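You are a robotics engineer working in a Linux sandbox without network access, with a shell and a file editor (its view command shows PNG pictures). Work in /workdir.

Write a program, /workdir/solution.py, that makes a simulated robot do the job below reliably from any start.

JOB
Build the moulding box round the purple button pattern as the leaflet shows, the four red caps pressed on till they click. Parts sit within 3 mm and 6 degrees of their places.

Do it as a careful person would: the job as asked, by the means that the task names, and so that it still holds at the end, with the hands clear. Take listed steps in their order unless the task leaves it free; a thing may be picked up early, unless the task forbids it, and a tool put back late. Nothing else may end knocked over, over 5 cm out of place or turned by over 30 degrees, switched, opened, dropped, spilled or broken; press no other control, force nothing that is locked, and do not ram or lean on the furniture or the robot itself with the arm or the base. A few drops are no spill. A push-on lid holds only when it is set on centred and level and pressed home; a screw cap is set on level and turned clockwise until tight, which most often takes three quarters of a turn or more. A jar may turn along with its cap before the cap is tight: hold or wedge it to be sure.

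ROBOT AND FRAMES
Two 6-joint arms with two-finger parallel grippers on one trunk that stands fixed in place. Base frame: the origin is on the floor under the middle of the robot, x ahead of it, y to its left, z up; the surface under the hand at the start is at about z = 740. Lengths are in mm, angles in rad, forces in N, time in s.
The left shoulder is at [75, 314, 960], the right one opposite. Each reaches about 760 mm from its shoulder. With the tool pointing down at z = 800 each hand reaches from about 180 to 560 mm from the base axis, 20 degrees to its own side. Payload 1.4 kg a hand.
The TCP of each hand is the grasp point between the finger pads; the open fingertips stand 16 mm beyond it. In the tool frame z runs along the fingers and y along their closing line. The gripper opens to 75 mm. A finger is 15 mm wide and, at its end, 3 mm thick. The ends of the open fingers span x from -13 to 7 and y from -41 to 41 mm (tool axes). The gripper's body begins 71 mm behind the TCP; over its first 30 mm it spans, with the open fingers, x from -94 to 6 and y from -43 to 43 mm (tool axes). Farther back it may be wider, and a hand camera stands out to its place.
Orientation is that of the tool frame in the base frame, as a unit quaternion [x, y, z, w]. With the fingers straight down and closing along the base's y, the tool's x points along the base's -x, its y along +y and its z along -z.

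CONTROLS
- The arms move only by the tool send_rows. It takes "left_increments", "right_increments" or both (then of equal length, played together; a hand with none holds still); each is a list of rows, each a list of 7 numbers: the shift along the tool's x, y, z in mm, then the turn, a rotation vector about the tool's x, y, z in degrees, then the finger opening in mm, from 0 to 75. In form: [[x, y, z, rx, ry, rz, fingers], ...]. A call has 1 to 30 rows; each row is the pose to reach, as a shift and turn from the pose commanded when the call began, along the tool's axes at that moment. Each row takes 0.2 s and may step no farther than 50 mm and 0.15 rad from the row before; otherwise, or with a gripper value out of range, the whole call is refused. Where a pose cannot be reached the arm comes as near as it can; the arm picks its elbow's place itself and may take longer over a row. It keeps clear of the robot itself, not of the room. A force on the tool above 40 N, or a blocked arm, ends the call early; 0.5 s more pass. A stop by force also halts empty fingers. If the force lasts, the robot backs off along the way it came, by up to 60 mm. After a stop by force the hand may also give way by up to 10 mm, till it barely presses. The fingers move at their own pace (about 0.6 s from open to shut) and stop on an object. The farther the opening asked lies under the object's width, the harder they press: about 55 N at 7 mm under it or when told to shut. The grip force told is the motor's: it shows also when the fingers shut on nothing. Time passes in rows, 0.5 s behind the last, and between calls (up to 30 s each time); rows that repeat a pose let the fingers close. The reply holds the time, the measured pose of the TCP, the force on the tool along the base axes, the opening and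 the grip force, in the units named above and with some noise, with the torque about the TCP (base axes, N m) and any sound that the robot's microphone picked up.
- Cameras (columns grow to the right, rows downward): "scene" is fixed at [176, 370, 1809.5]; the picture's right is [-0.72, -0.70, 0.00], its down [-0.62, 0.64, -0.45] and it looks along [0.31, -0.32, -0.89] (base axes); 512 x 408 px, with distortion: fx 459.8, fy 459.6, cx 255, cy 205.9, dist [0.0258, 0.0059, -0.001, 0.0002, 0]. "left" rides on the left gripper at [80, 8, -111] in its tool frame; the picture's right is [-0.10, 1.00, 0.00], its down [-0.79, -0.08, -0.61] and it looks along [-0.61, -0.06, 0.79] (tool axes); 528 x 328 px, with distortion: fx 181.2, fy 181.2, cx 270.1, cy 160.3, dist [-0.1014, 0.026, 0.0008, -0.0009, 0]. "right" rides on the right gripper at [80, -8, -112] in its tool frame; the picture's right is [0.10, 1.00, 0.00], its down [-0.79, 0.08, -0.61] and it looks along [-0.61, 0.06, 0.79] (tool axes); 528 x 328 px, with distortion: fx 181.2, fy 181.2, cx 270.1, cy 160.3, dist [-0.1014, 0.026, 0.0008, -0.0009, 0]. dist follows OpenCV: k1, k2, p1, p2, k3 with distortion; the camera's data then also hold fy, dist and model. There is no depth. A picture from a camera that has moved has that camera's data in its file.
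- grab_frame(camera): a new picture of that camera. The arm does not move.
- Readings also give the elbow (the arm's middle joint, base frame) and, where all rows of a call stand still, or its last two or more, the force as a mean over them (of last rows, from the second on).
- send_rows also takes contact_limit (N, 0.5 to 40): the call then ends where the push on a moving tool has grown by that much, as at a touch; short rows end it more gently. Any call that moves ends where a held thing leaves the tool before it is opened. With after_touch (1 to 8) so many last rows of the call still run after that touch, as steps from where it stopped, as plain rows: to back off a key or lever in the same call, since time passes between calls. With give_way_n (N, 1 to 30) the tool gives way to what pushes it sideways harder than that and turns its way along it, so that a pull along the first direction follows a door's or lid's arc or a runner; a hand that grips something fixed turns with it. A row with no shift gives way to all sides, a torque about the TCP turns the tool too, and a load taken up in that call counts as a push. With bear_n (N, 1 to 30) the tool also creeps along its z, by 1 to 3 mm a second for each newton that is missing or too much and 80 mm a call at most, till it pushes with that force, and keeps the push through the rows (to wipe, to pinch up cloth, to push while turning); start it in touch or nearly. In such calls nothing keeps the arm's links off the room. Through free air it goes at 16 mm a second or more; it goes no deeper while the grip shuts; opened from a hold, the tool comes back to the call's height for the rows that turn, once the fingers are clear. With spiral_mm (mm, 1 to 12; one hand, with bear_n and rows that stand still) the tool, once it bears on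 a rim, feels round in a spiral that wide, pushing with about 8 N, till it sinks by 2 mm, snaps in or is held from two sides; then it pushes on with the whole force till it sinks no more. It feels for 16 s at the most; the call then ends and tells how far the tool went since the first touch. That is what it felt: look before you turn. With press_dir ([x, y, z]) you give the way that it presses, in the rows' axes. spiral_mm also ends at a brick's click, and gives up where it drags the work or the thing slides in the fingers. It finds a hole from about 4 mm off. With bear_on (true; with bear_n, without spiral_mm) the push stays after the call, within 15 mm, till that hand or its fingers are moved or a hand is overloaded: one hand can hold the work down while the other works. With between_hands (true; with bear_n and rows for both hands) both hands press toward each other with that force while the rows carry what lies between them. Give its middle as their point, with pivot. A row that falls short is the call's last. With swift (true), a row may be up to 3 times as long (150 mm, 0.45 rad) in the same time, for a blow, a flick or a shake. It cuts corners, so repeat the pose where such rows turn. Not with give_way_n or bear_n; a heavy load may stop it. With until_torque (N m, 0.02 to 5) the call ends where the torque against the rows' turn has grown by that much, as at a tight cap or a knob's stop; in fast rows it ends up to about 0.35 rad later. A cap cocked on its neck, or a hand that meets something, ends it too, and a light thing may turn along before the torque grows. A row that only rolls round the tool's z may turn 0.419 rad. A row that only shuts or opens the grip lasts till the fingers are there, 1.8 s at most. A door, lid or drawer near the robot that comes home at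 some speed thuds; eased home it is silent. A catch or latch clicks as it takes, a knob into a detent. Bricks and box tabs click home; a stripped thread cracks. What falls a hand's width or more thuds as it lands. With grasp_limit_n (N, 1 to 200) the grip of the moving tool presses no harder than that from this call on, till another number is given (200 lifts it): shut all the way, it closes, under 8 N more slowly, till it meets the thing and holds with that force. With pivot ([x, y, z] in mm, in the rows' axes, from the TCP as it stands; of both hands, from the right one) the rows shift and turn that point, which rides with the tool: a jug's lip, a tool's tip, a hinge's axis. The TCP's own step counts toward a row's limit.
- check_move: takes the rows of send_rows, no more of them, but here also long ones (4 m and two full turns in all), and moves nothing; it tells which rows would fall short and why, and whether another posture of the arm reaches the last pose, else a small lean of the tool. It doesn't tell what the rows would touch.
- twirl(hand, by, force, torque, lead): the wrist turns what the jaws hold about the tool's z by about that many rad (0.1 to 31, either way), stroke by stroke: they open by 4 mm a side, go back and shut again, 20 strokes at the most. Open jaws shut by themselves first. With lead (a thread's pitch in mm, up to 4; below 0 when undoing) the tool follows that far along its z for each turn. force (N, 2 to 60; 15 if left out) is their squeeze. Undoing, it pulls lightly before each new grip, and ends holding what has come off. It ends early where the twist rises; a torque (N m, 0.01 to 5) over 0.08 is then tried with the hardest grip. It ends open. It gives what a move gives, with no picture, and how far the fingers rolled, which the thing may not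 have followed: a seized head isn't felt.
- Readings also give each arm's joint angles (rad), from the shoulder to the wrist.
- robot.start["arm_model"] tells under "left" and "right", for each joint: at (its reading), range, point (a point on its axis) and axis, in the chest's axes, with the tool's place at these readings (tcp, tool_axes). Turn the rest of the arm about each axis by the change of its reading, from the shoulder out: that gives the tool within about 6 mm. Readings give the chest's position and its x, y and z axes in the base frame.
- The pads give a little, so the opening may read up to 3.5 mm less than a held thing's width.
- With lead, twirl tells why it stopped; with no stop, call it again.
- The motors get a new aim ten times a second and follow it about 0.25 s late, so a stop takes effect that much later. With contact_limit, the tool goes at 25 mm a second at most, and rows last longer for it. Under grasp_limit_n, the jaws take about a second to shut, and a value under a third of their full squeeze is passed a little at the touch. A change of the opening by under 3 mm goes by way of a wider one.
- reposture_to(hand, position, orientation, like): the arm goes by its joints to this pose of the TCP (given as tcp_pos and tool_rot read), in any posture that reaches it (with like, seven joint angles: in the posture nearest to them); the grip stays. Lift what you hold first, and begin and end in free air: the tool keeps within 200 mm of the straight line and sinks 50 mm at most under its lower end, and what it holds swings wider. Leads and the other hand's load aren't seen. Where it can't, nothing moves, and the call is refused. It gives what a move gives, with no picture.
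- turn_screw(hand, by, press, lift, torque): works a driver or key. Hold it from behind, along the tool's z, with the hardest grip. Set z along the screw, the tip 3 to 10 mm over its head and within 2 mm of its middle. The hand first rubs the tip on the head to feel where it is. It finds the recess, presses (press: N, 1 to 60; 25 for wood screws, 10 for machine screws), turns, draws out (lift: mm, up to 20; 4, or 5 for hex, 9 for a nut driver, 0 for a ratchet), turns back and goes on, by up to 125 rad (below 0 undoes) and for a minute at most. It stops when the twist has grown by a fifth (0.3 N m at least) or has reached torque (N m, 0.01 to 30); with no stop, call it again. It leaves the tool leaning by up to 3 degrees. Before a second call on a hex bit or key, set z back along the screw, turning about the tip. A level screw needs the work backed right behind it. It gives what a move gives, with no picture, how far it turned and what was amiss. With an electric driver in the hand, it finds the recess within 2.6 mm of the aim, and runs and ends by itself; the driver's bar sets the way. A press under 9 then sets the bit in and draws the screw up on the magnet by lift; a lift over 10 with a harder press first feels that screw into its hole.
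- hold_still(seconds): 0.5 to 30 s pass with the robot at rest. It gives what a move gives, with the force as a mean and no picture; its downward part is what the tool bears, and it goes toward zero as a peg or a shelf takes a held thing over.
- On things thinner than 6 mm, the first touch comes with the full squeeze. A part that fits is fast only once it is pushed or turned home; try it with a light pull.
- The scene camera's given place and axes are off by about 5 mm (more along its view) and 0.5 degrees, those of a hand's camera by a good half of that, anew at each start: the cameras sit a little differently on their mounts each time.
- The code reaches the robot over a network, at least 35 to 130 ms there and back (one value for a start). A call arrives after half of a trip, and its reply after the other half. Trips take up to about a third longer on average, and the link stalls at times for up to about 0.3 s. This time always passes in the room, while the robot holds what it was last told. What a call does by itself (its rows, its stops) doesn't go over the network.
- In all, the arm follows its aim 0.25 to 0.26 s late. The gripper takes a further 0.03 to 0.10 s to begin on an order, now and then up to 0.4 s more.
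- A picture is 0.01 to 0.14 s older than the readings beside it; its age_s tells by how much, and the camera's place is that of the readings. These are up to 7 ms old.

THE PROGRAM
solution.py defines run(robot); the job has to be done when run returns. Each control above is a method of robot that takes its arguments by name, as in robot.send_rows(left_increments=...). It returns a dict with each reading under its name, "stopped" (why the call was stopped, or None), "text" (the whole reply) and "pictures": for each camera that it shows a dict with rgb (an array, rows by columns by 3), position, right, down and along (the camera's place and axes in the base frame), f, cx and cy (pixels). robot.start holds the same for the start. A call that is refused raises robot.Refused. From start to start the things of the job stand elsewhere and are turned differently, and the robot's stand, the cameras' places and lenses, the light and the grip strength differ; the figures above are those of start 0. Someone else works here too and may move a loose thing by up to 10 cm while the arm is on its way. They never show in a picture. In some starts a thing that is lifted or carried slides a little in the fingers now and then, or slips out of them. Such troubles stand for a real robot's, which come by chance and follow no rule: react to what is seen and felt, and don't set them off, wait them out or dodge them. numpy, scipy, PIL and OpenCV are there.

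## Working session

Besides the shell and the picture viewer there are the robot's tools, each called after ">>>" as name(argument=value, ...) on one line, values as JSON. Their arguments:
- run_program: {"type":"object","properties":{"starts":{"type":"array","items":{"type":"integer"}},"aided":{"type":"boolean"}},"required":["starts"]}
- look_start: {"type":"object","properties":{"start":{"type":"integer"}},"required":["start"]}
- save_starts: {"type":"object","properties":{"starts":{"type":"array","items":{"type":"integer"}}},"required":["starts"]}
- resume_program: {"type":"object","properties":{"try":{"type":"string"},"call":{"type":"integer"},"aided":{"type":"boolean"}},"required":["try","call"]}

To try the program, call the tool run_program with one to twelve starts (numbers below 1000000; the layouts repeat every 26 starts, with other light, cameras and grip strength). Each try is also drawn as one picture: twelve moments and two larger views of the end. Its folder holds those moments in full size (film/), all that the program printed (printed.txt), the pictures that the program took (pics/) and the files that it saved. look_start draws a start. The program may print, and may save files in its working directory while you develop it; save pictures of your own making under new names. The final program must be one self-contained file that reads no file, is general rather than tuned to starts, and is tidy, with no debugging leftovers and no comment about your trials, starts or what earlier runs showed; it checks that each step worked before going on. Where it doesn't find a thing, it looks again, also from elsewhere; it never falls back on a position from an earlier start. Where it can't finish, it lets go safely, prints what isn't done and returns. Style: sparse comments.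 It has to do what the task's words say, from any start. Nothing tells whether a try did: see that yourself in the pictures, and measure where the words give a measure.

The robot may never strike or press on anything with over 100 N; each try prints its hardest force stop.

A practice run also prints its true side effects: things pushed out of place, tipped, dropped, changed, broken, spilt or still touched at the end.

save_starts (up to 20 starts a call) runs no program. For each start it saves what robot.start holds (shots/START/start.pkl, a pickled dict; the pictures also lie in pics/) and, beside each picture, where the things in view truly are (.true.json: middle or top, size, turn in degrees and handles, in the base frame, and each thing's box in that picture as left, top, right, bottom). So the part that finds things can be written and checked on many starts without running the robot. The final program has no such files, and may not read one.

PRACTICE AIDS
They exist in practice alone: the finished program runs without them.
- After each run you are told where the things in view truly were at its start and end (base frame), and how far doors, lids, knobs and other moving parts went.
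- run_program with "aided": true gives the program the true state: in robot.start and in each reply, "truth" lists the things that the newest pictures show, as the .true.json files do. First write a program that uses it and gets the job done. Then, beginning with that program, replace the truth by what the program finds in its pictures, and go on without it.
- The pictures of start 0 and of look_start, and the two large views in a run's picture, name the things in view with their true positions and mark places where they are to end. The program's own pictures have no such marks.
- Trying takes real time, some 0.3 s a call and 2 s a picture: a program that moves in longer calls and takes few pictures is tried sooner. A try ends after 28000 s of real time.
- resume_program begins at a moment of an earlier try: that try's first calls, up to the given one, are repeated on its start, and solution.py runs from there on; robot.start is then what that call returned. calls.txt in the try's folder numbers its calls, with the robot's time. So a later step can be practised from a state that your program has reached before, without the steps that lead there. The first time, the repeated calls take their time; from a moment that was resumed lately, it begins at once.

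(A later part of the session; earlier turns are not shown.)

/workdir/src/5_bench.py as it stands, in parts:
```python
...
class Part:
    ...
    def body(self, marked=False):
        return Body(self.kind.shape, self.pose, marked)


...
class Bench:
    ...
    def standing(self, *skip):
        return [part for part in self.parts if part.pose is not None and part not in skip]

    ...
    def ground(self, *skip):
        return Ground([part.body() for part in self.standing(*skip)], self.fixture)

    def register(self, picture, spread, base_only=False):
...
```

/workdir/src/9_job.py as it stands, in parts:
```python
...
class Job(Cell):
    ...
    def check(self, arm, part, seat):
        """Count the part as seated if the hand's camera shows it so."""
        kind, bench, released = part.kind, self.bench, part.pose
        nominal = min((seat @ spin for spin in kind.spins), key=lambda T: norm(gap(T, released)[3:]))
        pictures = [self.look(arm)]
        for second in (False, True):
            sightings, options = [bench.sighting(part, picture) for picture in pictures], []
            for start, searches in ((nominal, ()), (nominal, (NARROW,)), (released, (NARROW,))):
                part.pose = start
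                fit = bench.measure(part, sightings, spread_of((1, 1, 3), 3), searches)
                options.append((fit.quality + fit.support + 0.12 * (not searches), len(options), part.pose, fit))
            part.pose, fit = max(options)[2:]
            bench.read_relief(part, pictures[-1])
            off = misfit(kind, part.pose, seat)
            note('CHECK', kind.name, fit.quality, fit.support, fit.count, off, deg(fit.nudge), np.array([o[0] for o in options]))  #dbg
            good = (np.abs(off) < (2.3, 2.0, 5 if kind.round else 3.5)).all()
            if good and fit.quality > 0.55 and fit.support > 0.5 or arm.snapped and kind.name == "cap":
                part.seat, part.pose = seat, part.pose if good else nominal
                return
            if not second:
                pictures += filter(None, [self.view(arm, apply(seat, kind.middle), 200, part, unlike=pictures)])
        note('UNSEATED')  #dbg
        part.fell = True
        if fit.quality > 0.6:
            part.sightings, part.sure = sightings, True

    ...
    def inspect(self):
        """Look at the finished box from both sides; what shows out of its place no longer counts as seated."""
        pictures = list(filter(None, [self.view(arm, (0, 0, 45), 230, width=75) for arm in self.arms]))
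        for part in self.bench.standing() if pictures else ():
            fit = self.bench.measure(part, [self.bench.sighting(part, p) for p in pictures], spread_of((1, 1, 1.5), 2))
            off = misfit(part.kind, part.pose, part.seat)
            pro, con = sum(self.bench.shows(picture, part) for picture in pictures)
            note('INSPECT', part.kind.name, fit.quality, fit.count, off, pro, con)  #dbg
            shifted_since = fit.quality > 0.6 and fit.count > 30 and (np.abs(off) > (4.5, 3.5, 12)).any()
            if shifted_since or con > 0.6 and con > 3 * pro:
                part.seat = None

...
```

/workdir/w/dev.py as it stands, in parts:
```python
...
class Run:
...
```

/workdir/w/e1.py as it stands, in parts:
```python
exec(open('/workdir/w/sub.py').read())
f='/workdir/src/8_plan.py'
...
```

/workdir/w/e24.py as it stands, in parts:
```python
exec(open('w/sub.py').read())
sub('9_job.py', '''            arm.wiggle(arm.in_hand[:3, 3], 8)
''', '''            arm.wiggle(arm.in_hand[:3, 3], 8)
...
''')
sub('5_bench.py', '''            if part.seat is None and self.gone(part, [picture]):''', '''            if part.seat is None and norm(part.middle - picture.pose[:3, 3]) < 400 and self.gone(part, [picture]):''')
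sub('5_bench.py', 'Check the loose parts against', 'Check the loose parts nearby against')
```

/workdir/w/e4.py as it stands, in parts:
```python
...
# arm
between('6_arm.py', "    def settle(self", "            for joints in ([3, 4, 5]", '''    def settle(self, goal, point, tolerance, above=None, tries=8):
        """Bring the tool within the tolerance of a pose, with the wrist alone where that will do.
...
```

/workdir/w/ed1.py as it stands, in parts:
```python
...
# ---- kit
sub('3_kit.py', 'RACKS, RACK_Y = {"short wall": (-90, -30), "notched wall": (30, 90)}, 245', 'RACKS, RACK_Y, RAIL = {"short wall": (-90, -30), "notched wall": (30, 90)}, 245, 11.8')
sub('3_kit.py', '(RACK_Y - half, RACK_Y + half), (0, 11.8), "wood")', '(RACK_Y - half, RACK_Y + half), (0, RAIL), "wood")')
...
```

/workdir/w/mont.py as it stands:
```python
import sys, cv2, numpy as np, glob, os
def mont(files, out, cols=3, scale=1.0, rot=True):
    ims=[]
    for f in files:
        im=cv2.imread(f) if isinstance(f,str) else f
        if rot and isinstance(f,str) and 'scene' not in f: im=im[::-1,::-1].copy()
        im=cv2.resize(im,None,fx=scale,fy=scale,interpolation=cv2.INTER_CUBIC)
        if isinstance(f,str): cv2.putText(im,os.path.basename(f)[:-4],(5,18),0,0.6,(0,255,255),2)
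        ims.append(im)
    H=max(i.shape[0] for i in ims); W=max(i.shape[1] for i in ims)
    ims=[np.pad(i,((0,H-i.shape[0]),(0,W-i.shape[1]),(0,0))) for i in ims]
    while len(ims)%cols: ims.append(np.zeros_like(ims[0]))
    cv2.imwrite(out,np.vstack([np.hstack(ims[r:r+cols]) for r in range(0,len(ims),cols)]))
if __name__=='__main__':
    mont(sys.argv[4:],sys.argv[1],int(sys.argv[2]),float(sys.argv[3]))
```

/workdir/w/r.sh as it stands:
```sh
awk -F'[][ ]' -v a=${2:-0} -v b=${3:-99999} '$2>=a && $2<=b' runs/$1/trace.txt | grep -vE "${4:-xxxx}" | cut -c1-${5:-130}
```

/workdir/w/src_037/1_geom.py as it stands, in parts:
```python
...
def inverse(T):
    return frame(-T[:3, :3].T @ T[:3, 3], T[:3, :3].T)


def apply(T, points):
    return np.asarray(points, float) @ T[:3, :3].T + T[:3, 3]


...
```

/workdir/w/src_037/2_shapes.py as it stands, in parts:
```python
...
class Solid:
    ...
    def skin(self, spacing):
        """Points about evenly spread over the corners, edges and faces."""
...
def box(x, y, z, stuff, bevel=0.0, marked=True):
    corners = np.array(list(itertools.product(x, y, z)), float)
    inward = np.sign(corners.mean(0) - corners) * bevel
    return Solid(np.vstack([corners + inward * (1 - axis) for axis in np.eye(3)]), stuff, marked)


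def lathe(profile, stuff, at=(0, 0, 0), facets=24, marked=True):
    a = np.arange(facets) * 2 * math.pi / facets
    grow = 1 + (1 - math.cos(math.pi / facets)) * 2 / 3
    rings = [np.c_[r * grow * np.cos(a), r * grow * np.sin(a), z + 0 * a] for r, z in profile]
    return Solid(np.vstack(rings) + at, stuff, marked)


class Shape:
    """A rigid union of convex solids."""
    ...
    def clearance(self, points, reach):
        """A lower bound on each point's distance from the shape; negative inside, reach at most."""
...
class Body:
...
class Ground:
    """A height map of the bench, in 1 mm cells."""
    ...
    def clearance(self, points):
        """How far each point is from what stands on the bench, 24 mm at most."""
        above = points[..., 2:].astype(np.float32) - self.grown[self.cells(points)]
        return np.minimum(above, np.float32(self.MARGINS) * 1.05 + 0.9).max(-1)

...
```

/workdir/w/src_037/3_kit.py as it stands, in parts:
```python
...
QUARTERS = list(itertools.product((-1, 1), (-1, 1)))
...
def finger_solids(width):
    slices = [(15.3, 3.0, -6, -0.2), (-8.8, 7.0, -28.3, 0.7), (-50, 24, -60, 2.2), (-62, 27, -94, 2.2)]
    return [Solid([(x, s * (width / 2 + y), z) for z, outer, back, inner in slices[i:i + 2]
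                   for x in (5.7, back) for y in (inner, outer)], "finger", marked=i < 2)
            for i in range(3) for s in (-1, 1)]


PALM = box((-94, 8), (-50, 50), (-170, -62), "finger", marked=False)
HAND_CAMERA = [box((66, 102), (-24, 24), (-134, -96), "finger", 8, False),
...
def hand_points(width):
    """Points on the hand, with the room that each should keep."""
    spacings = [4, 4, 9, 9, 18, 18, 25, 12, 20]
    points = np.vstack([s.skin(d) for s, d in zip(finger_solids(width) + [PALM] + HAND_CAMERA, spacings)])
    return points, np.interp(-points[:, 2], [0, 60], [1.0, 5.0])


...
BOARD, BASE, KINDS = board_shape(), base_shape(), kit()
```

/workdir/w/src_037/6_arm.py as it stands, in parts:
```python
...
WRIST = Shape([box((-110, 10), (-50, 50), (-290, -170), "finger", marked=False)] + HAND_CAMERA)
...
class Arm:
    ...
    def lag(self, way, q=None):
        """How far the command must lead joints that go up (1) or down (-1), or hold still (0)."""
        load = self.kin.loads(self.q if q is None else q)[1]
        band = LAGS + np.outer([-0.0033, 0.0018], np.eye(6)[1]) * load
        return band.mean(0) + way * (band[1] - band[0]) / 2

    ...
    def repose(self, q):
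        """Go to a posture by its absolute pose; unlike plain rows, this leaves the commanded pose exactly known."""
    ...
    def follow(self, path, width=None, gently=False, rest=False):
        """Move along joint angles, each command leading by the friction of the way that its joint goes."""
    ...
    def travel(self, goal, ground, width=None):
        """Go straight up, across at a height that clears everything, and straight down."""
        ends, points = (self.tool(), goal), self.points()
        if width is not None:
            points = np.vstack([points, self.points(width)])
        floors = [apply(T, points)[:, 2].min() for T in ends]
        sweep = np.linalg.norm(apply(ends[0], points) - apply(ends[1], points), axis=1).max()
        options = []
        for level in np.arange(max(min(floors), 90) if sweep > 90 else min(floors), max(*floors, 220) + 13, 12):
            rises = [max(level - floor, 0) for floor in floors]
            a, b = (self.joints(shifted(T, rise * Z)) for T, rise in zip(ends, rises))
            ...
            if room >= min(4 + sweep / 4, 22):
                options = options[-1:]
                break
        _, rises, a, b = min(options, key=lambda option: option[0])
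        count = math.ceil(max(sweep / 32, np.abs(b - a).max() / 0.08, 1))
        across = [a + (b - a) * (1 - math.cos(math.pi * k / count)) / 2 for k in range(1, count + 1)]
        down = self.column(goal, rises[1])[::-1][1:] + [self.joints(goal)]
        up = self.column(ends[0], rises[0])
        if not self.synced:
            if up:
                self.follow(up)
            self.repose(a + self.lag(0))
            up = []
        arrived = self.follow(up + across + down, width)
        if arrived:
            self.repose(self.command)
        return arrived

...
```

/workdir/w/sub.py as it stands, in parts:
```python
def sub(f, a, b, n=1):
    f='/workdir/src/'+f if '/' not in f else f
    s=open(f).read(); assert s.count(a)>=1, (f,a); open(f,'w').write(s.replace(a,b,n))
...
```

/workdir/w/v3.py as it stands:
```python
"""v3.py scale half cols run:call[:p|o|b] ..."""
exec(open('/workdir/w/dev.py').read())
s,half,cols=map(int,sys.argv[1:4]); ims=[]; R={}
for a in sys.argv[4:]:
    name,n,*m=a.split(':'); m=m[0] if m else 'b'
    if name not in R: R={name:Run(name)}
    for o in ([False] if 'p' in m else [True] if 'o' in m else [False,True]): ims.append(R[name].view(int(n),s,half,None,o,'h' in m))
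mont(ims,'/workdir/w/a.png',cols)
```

```bash
cd /workdir; export OMP_NUM_THREADS=1; (python3 w/p1.py $(seq 0 25) > w/o1.txt 2>&1); cat > w/ed.py <<'E'
exec(open('/workdir/w/sub.py').read())
sub('6_arm.py','''        if not self.synced:
            if up:
                self.follow(up)
            self.repose(a + self.lag(0))
            up = []
''','''        if up and (not self.synced or width not in (None, self.width)):
            self.follow(up)
            up = []
        if not self.synced:
            self.repose(a + self.lag(0))
''')
sub('6_arm.py','''and straight down."""
        ends''','''and straight down. The jaws move up there."""
        ends''')
sub('3_kit.py','''(-50, 24, -60, 2.2), (-62, 27, -94, 2.2)]''','''(-50, 24, -60, 2.2), (-51, 24, -94, 2.2), (-62, 27, -94, 2.2)]''')
sub('3_kit.py','''in slices[i:i + 2]''','''in slices[i:i + 2 + i // 2]''')
sub('3_kit.py','''PALM = box(''','''HALO = Shape([lathe([(19, 0), (19, 76)], "yellow")])  # a standing pin tips at the least touch
PALM = box(''')
sub('5_bench.py','''        return Ground([part.body() for part in self.standing(*skip)], self.fixture)
''','''        return Ground([Body(HALO, part.pose) if part.kind.name == "pin" and part.upright else part.body()
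                       for part in self.standing(*skip)], self.fixture)
''')
sub('9_job.py','''(np.abs(off) > (4.5, 3.5, 12)).any()''','''(off > (4.5, 3.5, 12)).any()''')
sub('9_job.py','''good = (np.abs(off) < (2.3, 2.0, 5 if kind.round else 3.5)).all()''','''good = off[1] > -3 and (off < (2.3, 2.0, 5 if kind.round else 4)).all()''')
E
python3 w/ed.py; tail -3 w/o1.txt
```

```text
short wall   [1.7] short wall w6 l lean 30 bend 0.94 j4 -0.52 j5 -1.51 rock 0 tw 0 -> l lean 31 bend 0.83 j4 0.26 j5 0.44 up 0 tilt 0
bridge       [10.9] bridge w30 r lean 48 bend 0.61 j4 0.44 j5 0.57 rock 6 tw 40 -> r lean 45 bend 0.93 j4 0.39 j5 0.42 up 0 tilt 0
cpu 15
```

```bash
cd /workdir; export OMP_NUM_THREADS=1; (python3 w/p1.py $(seq 0 25) > w/o2.txt 2>&1); python3 - <<'E'
import re
def load(f):
    D={}
    for blk in open(f).read().split('== layout ')[1:]:
        L=blk.split('\n'); D[L[0].split()[0]]=[l for l in L[1:] if l and not l.startswith('cpu') and not re.match(r'(notched|short) wall +\[[0-7]\.',l)]
    return D
A,B=load('w/o1.txt'),load('w/o2.txt')
for k in A:
    f=lambda L:[(l[:12].strip(),re.findall(r'\[([\d.]+)\] (\w+)',l)[:1] or l[13:30]) for l in L]
    print(k,' '.join(f"{a}:{b[0][1]}{b[0][0]}" if isinstance(b,list) else f"{a}:{b}" for a,b in f(A[k]))); print('  ',' '.join(f"{a}:{b[0][1]}{b[0][0]}" if isinstance(b,list) else f"{a}:{b}" for a,b in f(B[k])))
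E
```

```text
0 pattern:pattern11.0 :pattern3.1 cone:cone9.1
   pattern:NO ROUTE at [-146 cone:cone9.1
1 pattern:pattern10.0 cone:cone10.2 bridge:bridge7.9
   pattern:pattern10.0 :pattern10.8 cone:cone10.2 bridge:bridge7.9
2 pattern:pattern8.8 :pattern2.5
   pattern:pattern8.8 :pattern2.5
3 
   
4 pattern:pattern6.5 cone:notched3.5 :cone7.9
   pattern:pattern6.5 cone:notched3.5 :cone7.9
5 
   
6 pattern:pattern10.0 cone:cone10.2 bridge:bridge7.5
   pattern:pattern10.0 cone:cone10.2 cap:cap6.3 bridge:bridge7.5
7 cone:cone21.0 :cone7.0
   cone:cone21.8 :cone7.8
8 bridge:bridge7.3
   bridge:bridge7.3
9 bridge:bridge6.8
   bridge:bridge6.8
10 
   
11 
   
12 bridge:bridge13.0 pin:pin6.7
   bridge:bridge13.0 pin:pin6.7
13 
   
14 
   
15 
   
16 
   
17 
   
18 pattern:pattern21.5 :pattern17.4 :pattern14.3 cone:cone11.4 :cone4.9 notched wall:notched22.1 short wall:short8.7 cap:cap6.1 bridge:bridge9.0
   pattern:pattern28.7 :pattern20.7 :pattern16.8 cone:cone11.4 :cone4.9 notched wall:notched22.1 short wall:short8.7 cap:cap6.1 bridge:bridge9.0
19 cone:cone8.7 bridge:bridge8.2
   pattern:pattern6.3 cone:cone8.7 bridge:bridge8.2
20 
   
21 
   
22 cone:cone8.7 cone:cone17.7 bridge:bridge7.7
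   cone:cone8.7 cone:cap0.6 :cone16.5 bridge:bridge7.7
23 cone:cone13.7 :cone3.2
   cone:cone13.6 :cone3.2
24 pattern:pattern6.5
   pattern:pattern6.5
25 pattern:pattern6.4 bridge:bridge10.9
   pattern:pattern6.4 bridge:bridge10.9
```

```bash
cd /workdir; for f in w/o1.txt w/o2.txt; do for l in 0 1 18 19; do grep -A4 "== layout $l " $f | cut -c1-260; done; echo; done; grep -E "FETCH pattern|DELIVER|=====" runs/038_start182/trace.txt | head -8
```

```text
== layout 0 [515.  30. 749.]
pattern      [11.0] pattern w54 l lean 30 bend 2.31 j4 0.03 j5 0.04 rock 0 tw 0 -> l lean 30 bend 0.68 j4 0.04 j5 0.06 PARK [ -65. -175.    0.] 135 tilt 0
             [3.1] pattern w54 r lean 42 bend 1.58 j4 0.71 j5 1.29 rock 0 tw 0 -> r lean 44 bend 0.88 j4 -0.65 j5 -0.94 up -0 tilt 0
cone         [9.1] cone w16 l lean 24 bend 1.47 j4 -0.12 j5 -0.27 rock 0 tw 0 -> l lean 28 bend 0.84 j4 -0.22 j5 -0.43 up 1 tilt 5
notched wall [4.2] notched wall w46 l lean 30 bend 1.44 j4 -0.02 j5 -0.03 rock 0 tw 0 -> l lean 30 bend 0.83 j4 0.23 j5 0.41 up 16 tilt 0
== layout 1 [615.  80. 749.]
pattern      [10.0] pattern w54 l lean 36 bend 2.13 j4 0.12 j5 0.16 rock 0 tw 0 -> l lean 38 bend 0.62 j4 -0.55 j5 -1.26 up 6 tilt 12
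cone         [10.2] cone w16 r lean 42 bend 1.76 j4 -0.69 j5 -1.15 rock 0 tw 0 -> r lean 44 bend 0.66 j4 -0.13 j5 -0.14 up 2 tilt 0
notched wall [5.7] notched wall w46 l lean 48 bend 1.27 j4 -0.10 j5 -0.09 rock 0 tw 0 -> l lean 49 bend 0.86 j4 0.26 j5 0.23 up 16 tilt 0
notched wall [5.6] notched wall w46 l lean 48 bend 0.84 j4 0.02 j5 0.02 rock 0 tw 0 -> l lean 47 bend 1.24 j4 0.40 j5 0.41 up 16 tilt 0
== layout 18 [615. -70. 749.]
pattern      [21.5] pattern w54 r lean 36 bend 0.65 j4 0.35 j5 0.53 rock 0 tw 0 -> r lean 35 bend 0.56 j4 -0.61 j5 -1.71 PARK [ -50. -220.    0.] 90 tilt 0
             [17.4] pattern w54 r lean 0 bend 0.62 j4 0.00 j5 -1.46 rock 0 tw 0 -> r lean 1 bend 0.76 j4 0.02 j5 -1.72 PARK [ -50. -220.    0.] 105 tilt 0
             [14.3] pattern w54 r lean 36 bend 1.03 j4 0.62 j5 1.46 rock 5 tw 0 -> r lean 38 bend 0.32 j4 -0.58 j5 -1.25 up 4 tilt 8
cone         [11.4] cone w16 l lean 0 bend 1.08 j4 0.00 j5 1.44 rock 0 tw 0 -> l lean 0 bend 0.94 j4 0.00 j5 0.20 PARK [-170.  170.    0.] -103 tilt 0
== layout 19 [565.  80. 749.]
cone         [8.7] cone w16 l lean 24 bend 1.54 j4 0.03 j5 0.06 rock 0 tw 0 -> l lean 24 bend 0.88 j4 -0.22 j5 -0.53 up 0 tilt 0
notched wall [4.6] notched wall w46 l lean 36 bend 1.27 j4 -0.08 j5 -0.11 rock 0 tw 0 -> l lean 36 bend 0.85 j4 0.21 j5 0.29 up 16 tilt 0
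notched wall [4.5] notched wall w46 l lean 36 bend 0.86 j4 0.02 j5 0.02 rock 0 tw 0 -> l lean 36 bend 1.23 j4 0.33 j5 0.50 up 16 tilt 0
short wall   [2.6] short wall w6 l lean 36 bend 1.22 j4 -0.61 j5 -1.84 rock 0 tw 0 -> l lean 37 bend 0.85 j4 0.34 j5 0.49 up 0 tilt 0

== layout 0 [515.  30. 749.]
pattern      NO ROUTE at [-146.  252.    8.] take [np.float64(0.058458535538645946), np.float64(inf)] seat [1.23 2.01]
cone         [9.1] cone w16 l lean 24 bend 1.47 j4 -0.12 j5 -0.27 rock 0 tw 0 -> l lean 25 bend 0.74 j4 -0.11 j5 -0.25 up 0 tilt 0
notched wall [4.2] notched wall w46 l lean 30 bend 1.44 j4 -0.02 j5 -0.03 rock 0 tw 0 -> l lean 31 bend 0.86 j4 0.24 j5 0.41 up 16 tilt 0
notched wall [2.6] notched wall w6 l lean 15 bend 0.63 j4 -0.20 j5 -1.51 rock 9 tw 0 -> l lean 11 bend 0.84 j4 -0.16 j5 -0.96 up 0 tilt 0
== layout 1 [615.  80. 749.]
pattern      [10.0] pattern w54 l lean 36 bend 2.13 j4 0.12 j5 0.16 rock 0 tw 0 -> l lean 37 bend 0.26 j4 -0.01 j5 -0.02 PARK [ -80. -235.    0.] -45 tilt 0
             [10.8] pattern w54 l lean 48 bend 0.58 j4 -0.02 j5 -0.02 rock 0 tw 0 -> l lean 50 bend 0.69 j4 -0.77 j5 -1.24 up 6 tilt 12
cone         [10.2] cone w16 r lean 42 bend 1.76 j4 -0.69 j5 -1.15 rock 0 tw 0 -> r lean 41 bend 0.56 j4 -0.13 j5 -0.15 up 2 tilt 0
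notched wall [5.7] notched wall w46 l lean 48 bend 1.27 j4 -0.10 j5 -0.09 rock 0 tw 0 -> l lean 47 bend 0.82 j4 0.25 j5 0.24 up 16 tilt 0
== layout 18 [615. -70. 749.]
pattern      [28.7] pattern w54 r lean 36 bend 0.65 j4 0.35 j5 0.53 rock 0 tw 0 -> r lean 36 bend 1.43 j4 0.01 j5 0.02 PARK [ -35. -220.    0.] 0 tilt 0
             [20.7] pattern w54 r lean 12 bend 0.57 j4 0.00 j5 0.02 rock 0 tw 0 -> r lean 13 bend 0.38 j4 -0.22 j5 -1.81 PARK [ -35. -220.   -0.] 105 tilt 0
             [16.8] pattern w54 r lean 24 bend 0.88 j4 0.40 j5 1.42 rock 5 tw 0 -> r lean 27 bend 0.43 j4 -0.33 j5 -1.23 up 6 tilt 12
cone         [11.4] cone w16 l lean 0 bend 1.08 j4 0.00 j5 1.44 rock 0 tw 0 -> l lean 1 bend 0.92 j4 -0.01 j5 -0.71 PARK [-170.  140.   -0.] -165 tilt 0
== layout 19 [565.  80. 749.]
pattern      [6.3] pattern w54 l lean 18 bend 0.87 j4 -0.30 j5 -1.92 rock 0 tw 0 -> l lean 18 bend 0.64 j4 -0.21 j5 -1.15 up 4 tilt 8
cone         [8.7] cone w16 l lean 24 bend 1.54 j4 0.03 j5 0.06 rock 0 tw 0 -> l lean 23 bend 0.85 j4 -0.21 j5 -0.54 up 0 tilt 0
notched wall [4.6] notched wall w46 l lean 36 bend 1.27 j4 -0.08 j5 -0.11 rock 0 tw 0 -> l lean 36 bend 0.84 j4 0.21 j5 0.29 up 16 tilt 0
notched wall [4.5] notched wall w46 l lean 36 bend 0.86 j4 0.02 j5 0.02 rock 0 tw 0 -> l lean 36 bend 1.23 j4 0.33 j5 0.50 up 16 tilt 0

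[35 58s] ===== pattern
[35 58s] FETCH pattern left 0.30 [-145.47  252.03    8.15] lean 30.13 opening 72 rise 22.42
[39 70s] FETCH pattern left 0.30 [-145.42  252.11    8.03] lean 6.32 opening 72 rise 22.68
[50 85s] DELIVER True [-0.    0.   17.18] tilt 4.00 lean 8.61 depth 4.66
[169 208s] DELIVER False [-145.57  251.95   -0.33] tilt 0.40 lean 6.20 depth 0
[188 234s] FETCH pattern left 0.00 [-143.02  252.19    7.9 ] lean 29.99 opening 72 rise 24.38
[200 251s] DELIVER False [ -65. -175.    0.] tilt 0.00 lean 30.58 depth 0
[212 268s] FETCH pattern right 0.30 [ -66.84 -175.85    7.9 ] lean 35.97 opening 72 rise 22.52
```

```bash
cd /workdir; sh w/r.sh 038_start182 38 112 "identify|look|gauge" 150 | head -120
```

```text
[39 70s] locate pattern 2 1.00 [ 0.06  0.08 -0.12  0.05 -0.05  0.27] [-145.42  252.11    8.03] 0.18
[39 70s] relief -0.54 7 [ 0.35  0.01 -0.04 -0.01 -0.31 -0.14 -0.4 ]
[39 70s] FETCH pattern left 0.30 [-145.42  252.11    8.03] lean 6.32 opening 72 rise 22.68
[42 77s] locate pattern 2 0.99 [-0.2  -0.02 -0.24  0.11  0.6  -0.07] [-145.53  252.07    7.79] 0.44
[42 77s] relief 0.88 14 [-0.    0.02  0.11 -0.04  0.14  0.03  0.07]
[42 77s] settle [-0.92  0.52  2.63 -0.02  0.56  0.26]
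[43 79s] settle [ 0.17  0.45 -0.99 -0.05  0.07  0.23]
[44 79s] locate pattern 2 0.98 [ 0.02 -0.13 -0.12 -0.02 -0.03 -0.02] [-145.51  251.94    7.67] 0.40
[44 79s] relief 1.35 21 [ 0.23  0.04  0.21 -0.04  0.15  0.03 -0.13]
[47 82s] shut 0.62 53.30 54
[50 85s] DELIVER True [-0.    0.   17.18] tilt 4.00 lean 8.61 depth 4.66
[56 97s] ALIGN [ 1.85 -2.    3.29 -0.39 -0.61 -0.12]
[56 97s] settle [ 1.85 -2.    3.29 -0.39 -0.61 -0.12]
[57 98s] kick [  0.     0.     0.   -11.33  -5.25  -1.41] [ -0.23  -0.89  -1.22 -10.37  -2.63  -0.09]
[57 98s] settle [-0.55 -0.74  2.24 -0.12 -0.12 -0.1 ]
[58 99s] kick [ 0.    0.    0.    0.07 -4.7  -1.31] [ 0.04 -0.06  0.01 -0.18 -1.67 -1.3 ]
[58 99s] settle [-0.52 -0.67  2.21 -0.11 -0.12 -0.06]
[59 100s] kick [ 0.    0.    0.    0.23 -4.36 -0.48] [-0.55 -0.24  0.02  0.41 -5.05  1.27]
[59 100s] settle [-0.12 -0.1   1.99  0.07 -0.25 -0.08]
[60 100s] ALIGN [ 0.4   0.15  2.51  0.08 -0.36 -0.07]
[61 102s] PECK 0 0 0 read [-0.45 -0.46 -2.16]
[64 105s] FEEL [-0.23 -0.03 -1.67 -0.11  0.43  0.24] read [-0.01  0.24 -2.01]
[67 108s] ALIGN [ 2.79 -1.93 -1.47 -0.46 -0.92  0.14]
[67 108s] settle [ 2.79 -1.93 -1.47 -0.45 -0.91  0.14]
[68 109s] kick [  0.     0.     0.   -13.81  -3.14   2.93] [  1.41   0.16  -0.2  -18.89  -1.88   5.86]
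[68 109s] settle [-1.53 -0.06 -2.44  0.02 -0.08 -0.12]
[69 110s] kick [ 0.    0.    0.    5.08 -3.61 -1.7 ] [ 0.5  -0.85  0.25 14.68 -2.62 -3.39]
[69 110s] settle [ 1.1  -1.19 -2.1  -0.21 -0.62  0.02]
[70 112s] kick [ 0.    0.    0.   -6.51 -3.22  0.73] [-0.56  0.    0.44 -8.43 -3.53 -0.05]
[70 112s] settle [ 0.38 -0.24 -2.34  0.02 -0.46  0.05]
[71 112s] kick [ 0.    0.    0.   -1.77 -0.34  0.87] [ 0.22 -0.19 -0.3  -0.22  1.98  0.72]
[71 112s] settle [ 0.19 -0.32 -2.44 -0.   -0.43  0.01]
[72 112s] ALIGN [ 1.1   0.26 -3.02  0.52 -0.52  0.47]
[72 112s] settle [ 1.1   0.26 -3.02  0.52 -0.51  0.46]
[73 114s] kick [ 0.    0.    0.   -2.16  3.15  7.64] [ 1.2   0.73 -0.64 -2.54  7.03 11.69]
[73 114s] settle [-0.29  0.13 -2.86  0.41 -0.32 -0.17]
[74 114s] ALIGN [-1.24 -1.22 -1.62 -0.54 -0.19 -0.7 ]
[74 114s] settle [-1.24 -1.22 -1.62 -0.54 -0.19 -0.7 ]
[75 115s] kick [  0.     0.     0.     0.    -7.58 -11.33] [ -0.18   0.04  -0.34  -0.41  -7.42 -13.68]
[75 115s] settle [-0.39 -0.42 -1.86 -0.37 -0.22  0.05]
[76 116s] kick [ 0.    0.    0.    0.6  -3.    1.27] [-0.21  0.06 -0.2   0.12 -3.23  0.11]
[76 116s] settle [-0.08  0.1  -2.03 -0.21 -0.31  0.07]
[77 116s] ALIGN [ 1.21  0.71 -2.95  0.61 -0.48  0.55]
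[77 116s] settle [ 1.21  0.71 -2.95  0.61 -0.48  0.55]
[78 117s] kick [ 0.    0.    0.   -1.31  5.43  8.87] [ 0.68  0.73 -1.14 -1.51  8.34 10.94]
[78 117s] settle [-0.28 -0.01 -2.7   0.37 -0.27 -0.09]
[79 119s] PECK 0 0.80 0 read [ 0.14  0.   -2.21]
[82 122s] FEEL [ 0.63  0.34 -2.07  0.17  0.51  0.3 ] read [ 0.8   0.53 -1.9 ]
[85 125s] ALIGN [ 2.52 -2.15  2.03 -0.5  -1.09 -0.02]
[85 125s] settle [ 2.52 -2.15  2.03 -0.5  -1.09 -0.02]
[86 126s] kick [  0.     0.     0.   -13.68  -4.54   0.1 ] [  0.79   1.46   5.87 -24.39  -4.48   0.48]
[86 126s] settle [-1.16  0.34  2.78  0.15 -0.19 -0.01]
[87 127s] kick [ 0.    0.    0.    2.7  -0.98 -0.23] [ 0.4   0.97 -0.33 10.35 -1.54 -0.25]
[87 127s] settle [ 0.64  0.04  3.24  0.06 -0.57  0.03]
[88 129s] kick [ 0.    0.   -9.41  3.84  1.64  0.21] [  0.21  -0.06 -12.35  16.44   2.39  -0.17]
[88 129s] settle [ 1.75 -0.74  0.9  -0.28 -1.03  0.04]
[89 130s] kick [ 0.    0.    0.   -4.37  0.42  0.52] [ 0.21 -0.03  0.06  0.05 -0.05  0.05]
[89 130s] settle [ 1.83 -0.65  0.91 -0.28 -1.04  0.04]
[90 131s] kick [ 0.    0.    0.   -4.41  1.03  0.63] [ 0.54 -0.59 -0.15 -3.6   3.49  0.17]
[90 131s] settle [ 1.28 -0.62  0.76 -0.36 -0.87  0.05]
[91 132s] kick [ 0.    0.    0.   -3.27 -0.12  0.84] [ 0.22  0.45 -0.02 -7.16  0.03  1.52]
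[91 132s] settle [-0.01  0.09  0.59 -0.23 -0.61 -0.02]
[92 132s] ALIGN [-0.18 -0.63 -0.3  -0.12 -0.73 -0.07]
[92 132s] settle [-0.18 -0.63 -0.3  -0.12 -0.73 -0.07]
[93 133s] kick [ 0.    0.    0.   -0.97 -3.33 -1.04] [ 0.86  0.57 -1.08 -0.85 -2.   -2.7 ]
[93 133s] settle [-0.11  0.18 -0.58 -0.03 -0.69  0.13]
[94 133s] ALIGN [ 0.04 -0.44 -0.37 -0.18 -0.71  0.11]
[95 135s] PECK 0 -0.80 0 read [-0.28 -0.25 -2.38]
[98 138s] FEEL [ 0.06  0.26 -2.17  0.16  0.59 -0.11] read [-0.02 -0.34 -1.74]
[101 141s] ALIGN [ 1.62 -2.96  0.2  -0.73 -1.03 -0.14]
[101 141s] settle [ 1.62 -2.96  0.2  -0.72 -1.02 -0.14]
[102 142s] kick [  0.     0.     0.   -12.61 -10.35  -1.37] [  1.73   2.01   0.17 -20.01  -7.94  -2.1 ]
[102 142s] settle [-1.9   0.11 -0.57  0.02 -0.28  0.02]
[103 143s] kick [ 0.    0.    0.    4.48 -3.89  0.66] [-0.31  0.36 -0.32 12.98 -2.52 -0.72]
[103 143s] settle [ 0.79 -0.64 -0.14 -0.11 -0.87  0.07]
[104 144s] kick [ 0.    0.    0.   -2.58 -1.34  1.32] [ 0.16 -0.15  0.42 -4.73 -2.43  0.69]
[104 144s] settle [ 0.32  0.07 -0.34  0.08 -0.79  0.05]
[105 144s] ALIGN [ 0.72 -0.34 -0.64  0.21 -0.9   0.14]
[105 144s] settle [ 0.72 -0.34 -0.64  0.2  -0.89  0.14]
[106 146s] kick [ 0.    0.    0.   -3.02 -0.13  2.26] [-0.    0.93 -0.67 -1.32 -0.75 -0.12]
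[106 146s] settle [ 0.42 -0.04 -0.74  0.27 -0.85  0.15]
[107 147s] kick [ 0.    0.    0.   -1.24  0.61  2.37] [ 0.18 -0.68  1.18 -5.4   0.22  1.5 ]
[107 147s] settle [-0.54  0.38 -0.79  0.38 -0.63  0.07]
[108 148s] kick [0.   0.   0.   2.92 0.53 1.01] [ 0.26 -0.17 -0.24  6.43  0.24  2.3 ]
[108 148s] settle [ 0.45 -0.04 -0.65  0.27 -0.87 -0.04]
[109 149s] kick [ 0.    0.    0.   -1.87  1.04 -1.05] [ 0.78  0.63 -1.04 -2.31  1.71 -0.76]
[109 149s] settle [-0.07  0.42 -0.87  0.25 -0.72  0.03]
[110 150s] kick [0.   0.   0.   1.2  1.87 0.2 ] [-0.31 -0.5   1.73  8.03  3.82  0.22]
[110 150s] settle [ 1.64 -1.01  0.07 -0.07 -1.02 -0.  ]
[111 151s] kick [ 0.    0.    0.   -8.13 -1.02  0.  ] [  0.36   0.17  -1.1  -11.07   0.74  -0.14]
[111 151s] settle [-0.77  0.03 -0.69  0.12 -0.52  0.01]
[112 152s] kick [ 0.    0.    0.    2.8  -1.6   0.18] [ 0.52 -0.27  0.16  5.65 -0.75  0.17]
[112 152s] settle [ 0.41 -0.12 -0.51  0.05 -0.75  0.03]
```

```bash
cd /workdir; export OMP_NUM_THREADS=1; sh w/r.sh 038_start182 47 170 "identify|kick|settle|ALIGN" 150 | head -40;  sh w/r.sh 038_start182 110 170 "identify|kick|settle|ALIGN|look|gauge" 150; python3 w/v3.py 2 160 2 038_start182:60:b 038_start182:64:b; cat > w/t1.py <<'E'
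exec(open('/workdir/w/dev.py').read())
for run,ns in (('038_start182',(60,64,82,98)),):
  R=Run(run)
  for n in ns:
    k=R.kept[n]; T=k['tool']
    pts,need=hand_points(round(k['opening'])); w=apply(T,pts); g=Ground([Body(BOARD),Body(BASE)])
    c=g.clearance(w); o=np.argsort(c)[:4]; print(n,k['q'],[(c[i].round(1),pts[i].round(),w[i].round()) for i in o])
    P=T@k['held'][1]; print('   corners',apply(P,np.array([(s*40,t*27,0) for s,t in QUARTERS])).round(1).tolist())
    ws=np.vstack([s.skin(10) for s in WRIST.solids]); print('   wrist',g.clearance(apply(T,ws)).min())
E
python3 w/t1.py | sed 's/np.float..//g;s/array//g'
```

```text
[47 82s] shut 0.62 53.30 54
[48 82s] look left q 0.87 825 [ 0.28 -0.02  0.55 -0.04  0.09 -0.05] sd [0.23 0.18 0.16 0.03 0.07 0.03]
[48 82s] gauge 0.98 0.88 122 [-0.25 -0.1  -0.44  0.9  -0.94  0.09]
[50 85s] look left q 0.91 846 [-0.45 -0.19  0.43 -0.01  0.17 -0.01] sd [0.22 0.16 0.16 0.03 0.05 0.03]
[50 85s] gauge 0.91 0.96 137 [-0.23  0.01  0.04  0.86 -1.18  0.27]
[50 85s] DELIVER True [-0.    0.   17.18] tilt 4.00 lean 8.61 depth 4.66
[54 95s] look left q 0.92 544 [-1.31 -0.52  1.36 -0.43 -0.19  0.06] sd [0.22 0.15 0.1  0.07 0.08 0.03]
[54 95s] gauge 0.95 0.97 93 [-0.02 -0.19  0.14 -0.15  0.84 -0.11]
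[56 97s] look left q 0.93 647 [-0.02 -0.03 -0.33  0.04 -0.05  0.01] sd [0.14 0.1  0.06 0.05 0.06 0.02]
[56 97s] gauge 0.97 0.99 94 [-0.02 -0.21  0.23 -0.16  0.86 -0.17]
[60 100s] look left q 0.93 654 [ 0.32  0.44  0.24  0.07 -0.05  0.02] sd [0.12 0.08 0.06 0.04 0.05 0.02]
[60 100s] gauge 0.95 0.99 94 [-0.03 -0.26  0.25 -0.13  0.91 -0.18]
[61 102s] PECK 0 0 0 read [-0.45 -0.46 -2.16]
[64 105s] look left q 0.95 666 [ 0.13  0.22 -0.37  0.02 -0.05  0.03] sd [0.17 0.11 0.06 0.06 0.08 0.03]
[64 105s] gauge 0.93 0.99 94 [-0.04 -0.21  0.28 -0.16  0.87 -0.18]
[64 105s] FEEL [-0.23 -0.03 -1.67 -0.11  0.43  0.24] read [-0.01  0.24 -2.01]
[67 108s] look left q 0.93 638 [ 0.1   0.11 -0.95  0.04  0.09  0.1 ] sd [0.12 0.09 0.06 0.04 0.05 0.02]
[67 108s] gauge 0.96 0.98 97 [-0.02 -0.19  0.15 -0.15  0.87 -0.13]
[72 112s] look left q 0.94 636 [ 0.33  0.74 -0.12  0.05  0.01  0.05] sd [0.11 0.08 0.06 0.04 0.04 0.02]
[72 112s] gauge 0.92 0.96 103 [-0.36 -0.4   0.81 -0.67  0.83 -0.59]
[74 114s] look left q 0.91 646 [-0.07 -0.48  0.2  -0.07  0.02 -0.01] sd [0.11 0.08 0.06 0.04 0.04 0.02]
[74 114s] gauge 0.90 0.95 105 [ 0.23 -0.09 -0.23  0.23  0.82 -0.05]
[77 116s] look left q 0.93 637 [ 0.46  0.74 -0.26  0.07 -0.02  0.08] sd [0.1  0.08 0.06 0.04 0.04 0.02]
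[77 116s] gauge 0.94 0.98 94 [-0.29 -0.29  0.63 -0.59  0.81 -0.5 ]
[79 119s] PECK 0 0.80 0 read [ 0.14  0.   -2.21]
[82 122s] look left q 0.93 674 [ 0.19  0.27  0.21 -0.04 -0.02  0.07] sd [0.18 0.11 0.06 0.06 0.08 0.02]
[82 122s] gauge 0.91 1.00 96 [-0.04 -0.29  0.33 -0.16  0.85 -0.19]
[82 122s] FEEL [ 0.63  0.34 -2.07  0.17  0.51  0.3 ] read [ 0.8   0.53 -1.9 ]
[85 125s] look left q 0.94 647 [ 0.17 -0.24  1.02 -0.05 -0.06 -0.02] sd [0.11 0.08 0.06 0.04 0.04 0.02]
[85 125s] gauge 0.97 0.99 95 [-0.02 -0.23  0.21 -0.14  0.86 -0.17]
[92 132s] look left q 0.93 649 [-0.51 -0.02 -0.98  0.04  0.12  0.  ] sd [0.1  0.07 0.06 0.04 0.04 0.02]
[92 132s] gauge 0.94 0.97 105 [-0.13 -0.2   0.27 -0.29  0.93 -0.17]
[94 133s] look left q 0.93 642 [ 0.17  0.12 -0.02 -0.   -0.01  0.03] sd [0.1  0.07 0.06 0.03 0.04 0.02]
[94 133s] gauge 0.97 0.99 94 [-0.03 -0.19  0.18 -0.17  0.88 -0.16]
[95 135s] PECK 0 -0.80 0 read [-0.28 -0.25 -2.38]
[98 138s] look left q 0.93 681 [-0.31 -0.52  0.43 -0.03 -0.08 -0.03] sd [0.18 0.11 0.06 0.06 0.08 0.02]
[98 138s] gauge 0.91 1.00 96 [-0.03 -0.25  0.3  -0.17  0.82 -0.21]
[98 138s] FEEL [ 0.06  0.26 -2.17  0.16  0.59 -0.11] read [-0.02 -0.34 -1.74]
[101 141s] look left q 0.93 629 [-0.13  0.1   0.03  0.01  0.01  0.04] sd [0.11 0.08 0.06 0.04 0.04 0.02]
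[101 141s] gauge 0.97 0.99 96 [-0.03 -0.24  0.22 -0.2   0.84 -0.14]
[123 162s] PECK 0 0 0.90 read [-0.92 -0.48 -1.14]
[126 165s] FEEL [-1.6  -0.78 -1.   -0.47  1.22  1.09] read [-1.4  -1.72 -0.68]
[142 180s] PECK 0 0 -0.90 read [ 0.14 -0.03 -2.45]
[145 183s] FEEL [ 0.71 -0.34 -2.07 -0.03  0.12 -1.04] read [ 0.5  -0.34 -2.01]
[152 190s] PECK 1.70 0 0 read [-0.83 -2.1  -0.76]
[155 194s] FEEL [-0.06 -5.12 -1.26 -1.31  0.61 -0.25] read [ 0.29 -4.91 -0.71]
[165 203s] PECK -1.70 0 0 read [ 0.26  1.32 -0.8 ]
[168 206s] FEEL [-0.03  1.19 -1.57  0.35  0.02 -0.  ] read [ 0.47  1.24 -1.17]
[169 208s] DELIVER False [-145.57  251.95   -0.33] tilt 0.40 lean 6.20 depth 0
60 [0.45 0.96 1.17 0.88 1.5  1.98] [((8.2), ([-45.,  36., -30.]), ([-39.,  47.,  74.])), ((8.2), ([-46.,  43., -32.]), ([-47.,  49.,  75.])), ((8.2), ([-51.,  46., -38.]), ([-49.,  54.,  80.])), ((9.2), ([-42., -41., -26.]), ([38., 45., 77.]))]
   corners [[-25.9, 39.1, 24.2], [27.9, 39.2, 28.0], [-25.8, -40.9, 24.6], [28.0, -40.8, 28.5]]
   wrist 23.999998
64 [0.45 0.97 1.16 0.88 1.51 1.98] [((5.1), ([-46.,  43., -32.]), ([-48.,  50.,  70.])), ((5.2), ([-55.,  48., -44.]), ([-53.,  60.,  80.])), ((6.8), ([-51.,  46., -38.]), ([-50.,  55.,  75.])), ((7.6), ([-6., 30., 15.]), ([-30.,   5.,  28.]))]
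   corners [[-27.3, 39.9, 18.4], [26.5, 40.1, 21.8], [-27.0, -40.1, 18.6], [26.9, -39.9, 21.9]]
   wrist 23.999998
82 [0.45 0.98 1.15 0.89 1.51 1.98] [((5.1), ([-46.,  43., -32.]), ([-47.,  50.,  70.])), ((5.1), ([-55.,  48., -44.]), ([-52.,  60.,  80.])), ((6.7), ([-51.,  46., -38.]), ([-49.,  55.,  75.])), ((7.2), ([-6., 30., 15.]), ([-29.,   5.,  27.]))]
   corners [[-26.5, 40.2, 18.2], [27.4, 40.5, 21.5], [-26.1, -39.8, 18.0], [27.8, -39.5, 21.3]]
   wrist 23.999998
98 [0.45 0.98 1.15 0.89 1.51 1.98] [((5.1), ([-46.,  43., -32.]), ([-47.,  50.,  70.])), ((5.2), ([-55.,  48., -44.]), ([-52.,  60.,  80.])), ((6.8), ([-51.,  46., -38.]), ([-50.,  55.,  75.])), ((7.2), ([-6., 30., 15.]), ([-30.,   5.,  27.]))]
   corners [[-26.8, 40.3, 18.2], [27.1, 40.2, 21.4], [-27.0, -39.7, 18.0], [26.9, -39.8, 21.2]]
   wrist 23.999998
```

View /workdir/w/a.png

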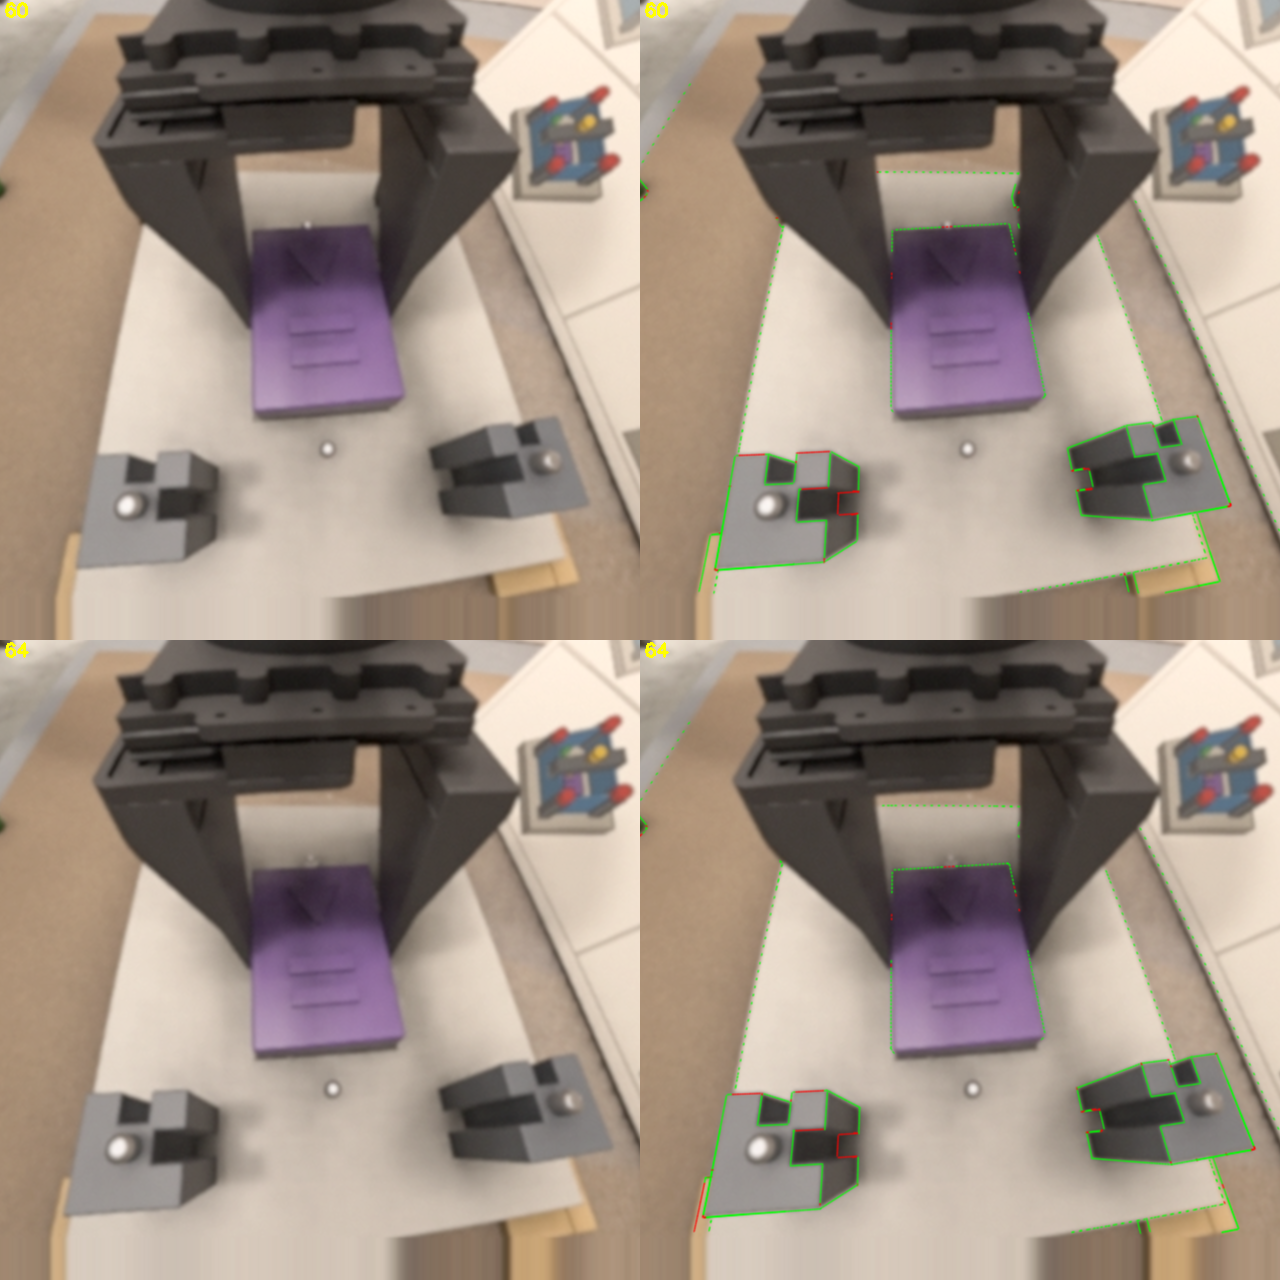

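```bash
cd /workdir; export OMP_NUM_THREADS=1; cat > w/t1.py <<'E'
exec(open('/workdir/w/dev.py').read())
for run,ns in (('038_start182',(64,82,98,126,145,155,168)),):
  R=Run(run)
  for n in ns:
    k=R.kept[n]; T=k['tool']; o=k['opening']/2
    P=np.array([(-52,68,74.8),(-40.1,56.1,68),(-40.1,79.9,68),(-63.9,79.9,68),(52,68,74.8),(40.1,79.9,68),(40.1,56.1,68)])
    p=apply(inverse(T),P); p[:,1]=abs(p[:,1])-o; print(n,p.round(1).tolist())
E
python3 w/t1.py; grep -l HANDOVER runs/*/trace.txt | tail -3; grep -A12 HANDOVER $(grep -l HANDOVER runs/*/trace.txt | tail -1) | cut -c1-100 | head -30
```

```text
64 [[-64.1, 20.5, -39.7], [-52.9, 9.3, -30.8], [-76.6, 9.1, -33.2], [-76.6, 32.8, -35.1], [-64.1, 29.9, -31.6], [-76.7, 17.6, -27.0], [-53.0, 17.4, -24.5]]
82 [[-63.9, 21.4, -39.7], [-52.8, 10.1, -30.9], [-76.4, 9.9, -33.2], [-76.5, 33.7, -35.1], [-63.9, 29.0, -31.8], [-76.4, 16.7, -27.1], [-52.7, 16.5, -24.8]]
98 [[-63.7, 21.4, -39.7], [-52.6, 10.0, -30.9], [-76.3, 10.0, -33.2], [-76.1, 33.7, -35.0], [-64.3, 29.1, -32.0], [-76.8, 16.7, -27.3], [-53.1, 16.7, -25.0]]
126 [[-65.3, 18.9, -38.6], [-54.0, 7.8, -29.9], [-77.7, 7.2, -32.4], [-78.1, 31.0, -33.9], [-63.6, 31.5, -32.0], [-76.4, 19.5, -27.3], [-52.7, 19.0, -24.7]]
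145 [[-63.2, 22.6, -40.3], [-52.3, 11.1, -31.4], [-76.0, 11.5, -33.9], [-75.4, 35.2, -35.8], [-65.6, 27.8, -32.0], [-77.8, 15.2, -27.4], [-54.1, 15.5, -25.0]]
155 [[-67.4, 21.4, -41.0], [-56.5, 10.0, -31.9], [-80.2, 10.0, -34.9], [-80.0, 33.7, -36.6], [-68.2, 29.0, -33.5], [-80.8, 16.7, -29.1], [-57.2, 16.7, -26.1]]
168 [[-63.1, 20.6, -39.3], [-51.9, 9.4, -30.4], [-75.6, 9.3, -32.7], [-75.5, 33.0, -34.7], [-63.6, 29.7, -30.6], [-76.0, 17.3, -26.0], [-52.3, 17.3, -23.7]]
runs/033_start20/trace.txt
runs/033_start3/trace.txt
runs/033_start4/trace.txt
[82 143s] HANDOVER right 6.00
[86 151s] look right q 0.93 601 [ 0.8   0.81 -0.36  0.09 -0.07 -0.14] sd [0.37 0.42 0.36 0.07 0.07 0
[86 151s] gauge 0.81 0.88 399 [ 0.25 -0.66  0.04 -0.04 -1.26 -0.88]
[91 162s] look left q 0.90 135 [-0.44 -0.17 -0.26 -0.1   0.1  -0.14] sd [0.95 1.02 0.96 0.14 0.19 0.
[92 164s] settle [ 0.62 -0.38  0.95 -0.01 -0.36 -0.01]
[93 164s] look left q 0.96 103 [ 0.55 -0.49  0.69 -0.21 -0.09 -0.1 ] sd [0.84 0.99 0.87 0.12 0.18 0.
[94 166s] settle [-0.49 -2.    2.38 -0.29 -0.41 -0.53]
[95 167s] kick [ 0.    0.    0.   -9.93 -9.07 -3.1 ] [ -2.26  -1.44   1.21 -11.69 -10.22  -4.37]
[95 167s] settle [-0.1  -0.97 -0.2   0.19  0.12 -0.17]
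[96 167s] look left q 1.00 74 [-0.01 -0.06 -0.03  0.02  0.    0.06] sd [0.79 0.81 0.78 0.11 0.17 0.0
[96 167s] settle [ 0.26 -0.39 -2.23  0.48  0.17 -0.14]
[97 169s] settle [ 0.81 -0.96 -0.12  0.06 -0.03 -0.09]
[100 171s] shut 0.80 5.00 6.00
--
[121 213s] HANDOVER left 6.00
[125 220s] look left q 0.88 463 [-0.56  0.07 -0.61  0.17  0.14  0.09] sd [0.39 0.34 0.39 0.06 0.06 0
[125 220s] gauge 0.96 0.80 254 [ 0.36  0.33 -0.15  0.04 -0.83  0.38]
[125 220s]   wide 0.95 0.77 252 [-0.3  -0.32  1.55  4.13 -2.68  0.73]
[129 228s] look right q 0.86 702 [-0.    1.43 -0.07  0.03 -0.05  0.14] sd [0.37 0.4  0.44 0.06 0.06 
[130 230s] settle [ 8.98 14.7   4.63  2.27 -3.14  1.33]
[131 232s] settle [ 9.74 13.93  4.2   1.99 -3.27  0.69]
[132 234s] settle [ 9.92 13.62  4.01  1.67 -3.48  0.55]
[133 235s] settle [ 8.28 15.55  4.07  2.07 -3.16  0.95]
[134 235s] look right q 0.85 782 [-0.13  0.22 -0.21  0.05  0.02 -0.05] sd [0.27 0.32 0.35 0.05 0.05 
[135 237s] settle [11.02 17.75  4.3   2.9  -3.11  1.26]
[136 239s] settle [12.53 14.48  3.68  1.89 -3.58  0.47]
[137 241s] settle [ 9.83 15.12  5.1   2.18 -3.58  0.77]
--
[198 337s] HANDOVER right 46.50
[202 344s] look right q 0.89 599 [-0.04  0.05 -0.46 -0.05  0.06 -0.03] sd [0.31 0.37 0.35 0.05 0.06 
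```

```bash
cd /workdir; export OMP_NUM_THREADS=1; for f in $(grep -l HANDOVER runs/03*/trace.txt); do r=$(echo $f | cut -d/ -f2); grep -A6 HANDOVER $f | grep -E "HANDOVER|look" | awk -v r=$r '/HANDOVER/{s=$4} /look/{if($4!=s){gsub(/\[/,"",$1); print r":"$1":p"; s="x"}}' | head -3; done | head -12 > w/l.txt; cat w/l.txt | tr '\n' ' '; python3 w/v3.py 1 0 3 $(cat w/l.txt)
```

```text
030_start0:237:p 030_start8:570:p 032_start0:373:p 032_start0:583:p 032_start12:317:p 032_start20:311:p 032_start20:313:p 032_start20:333:p 033_start0:167:p 033_start0:169:p 033_start0:224:p 033_start1:249:p 
```

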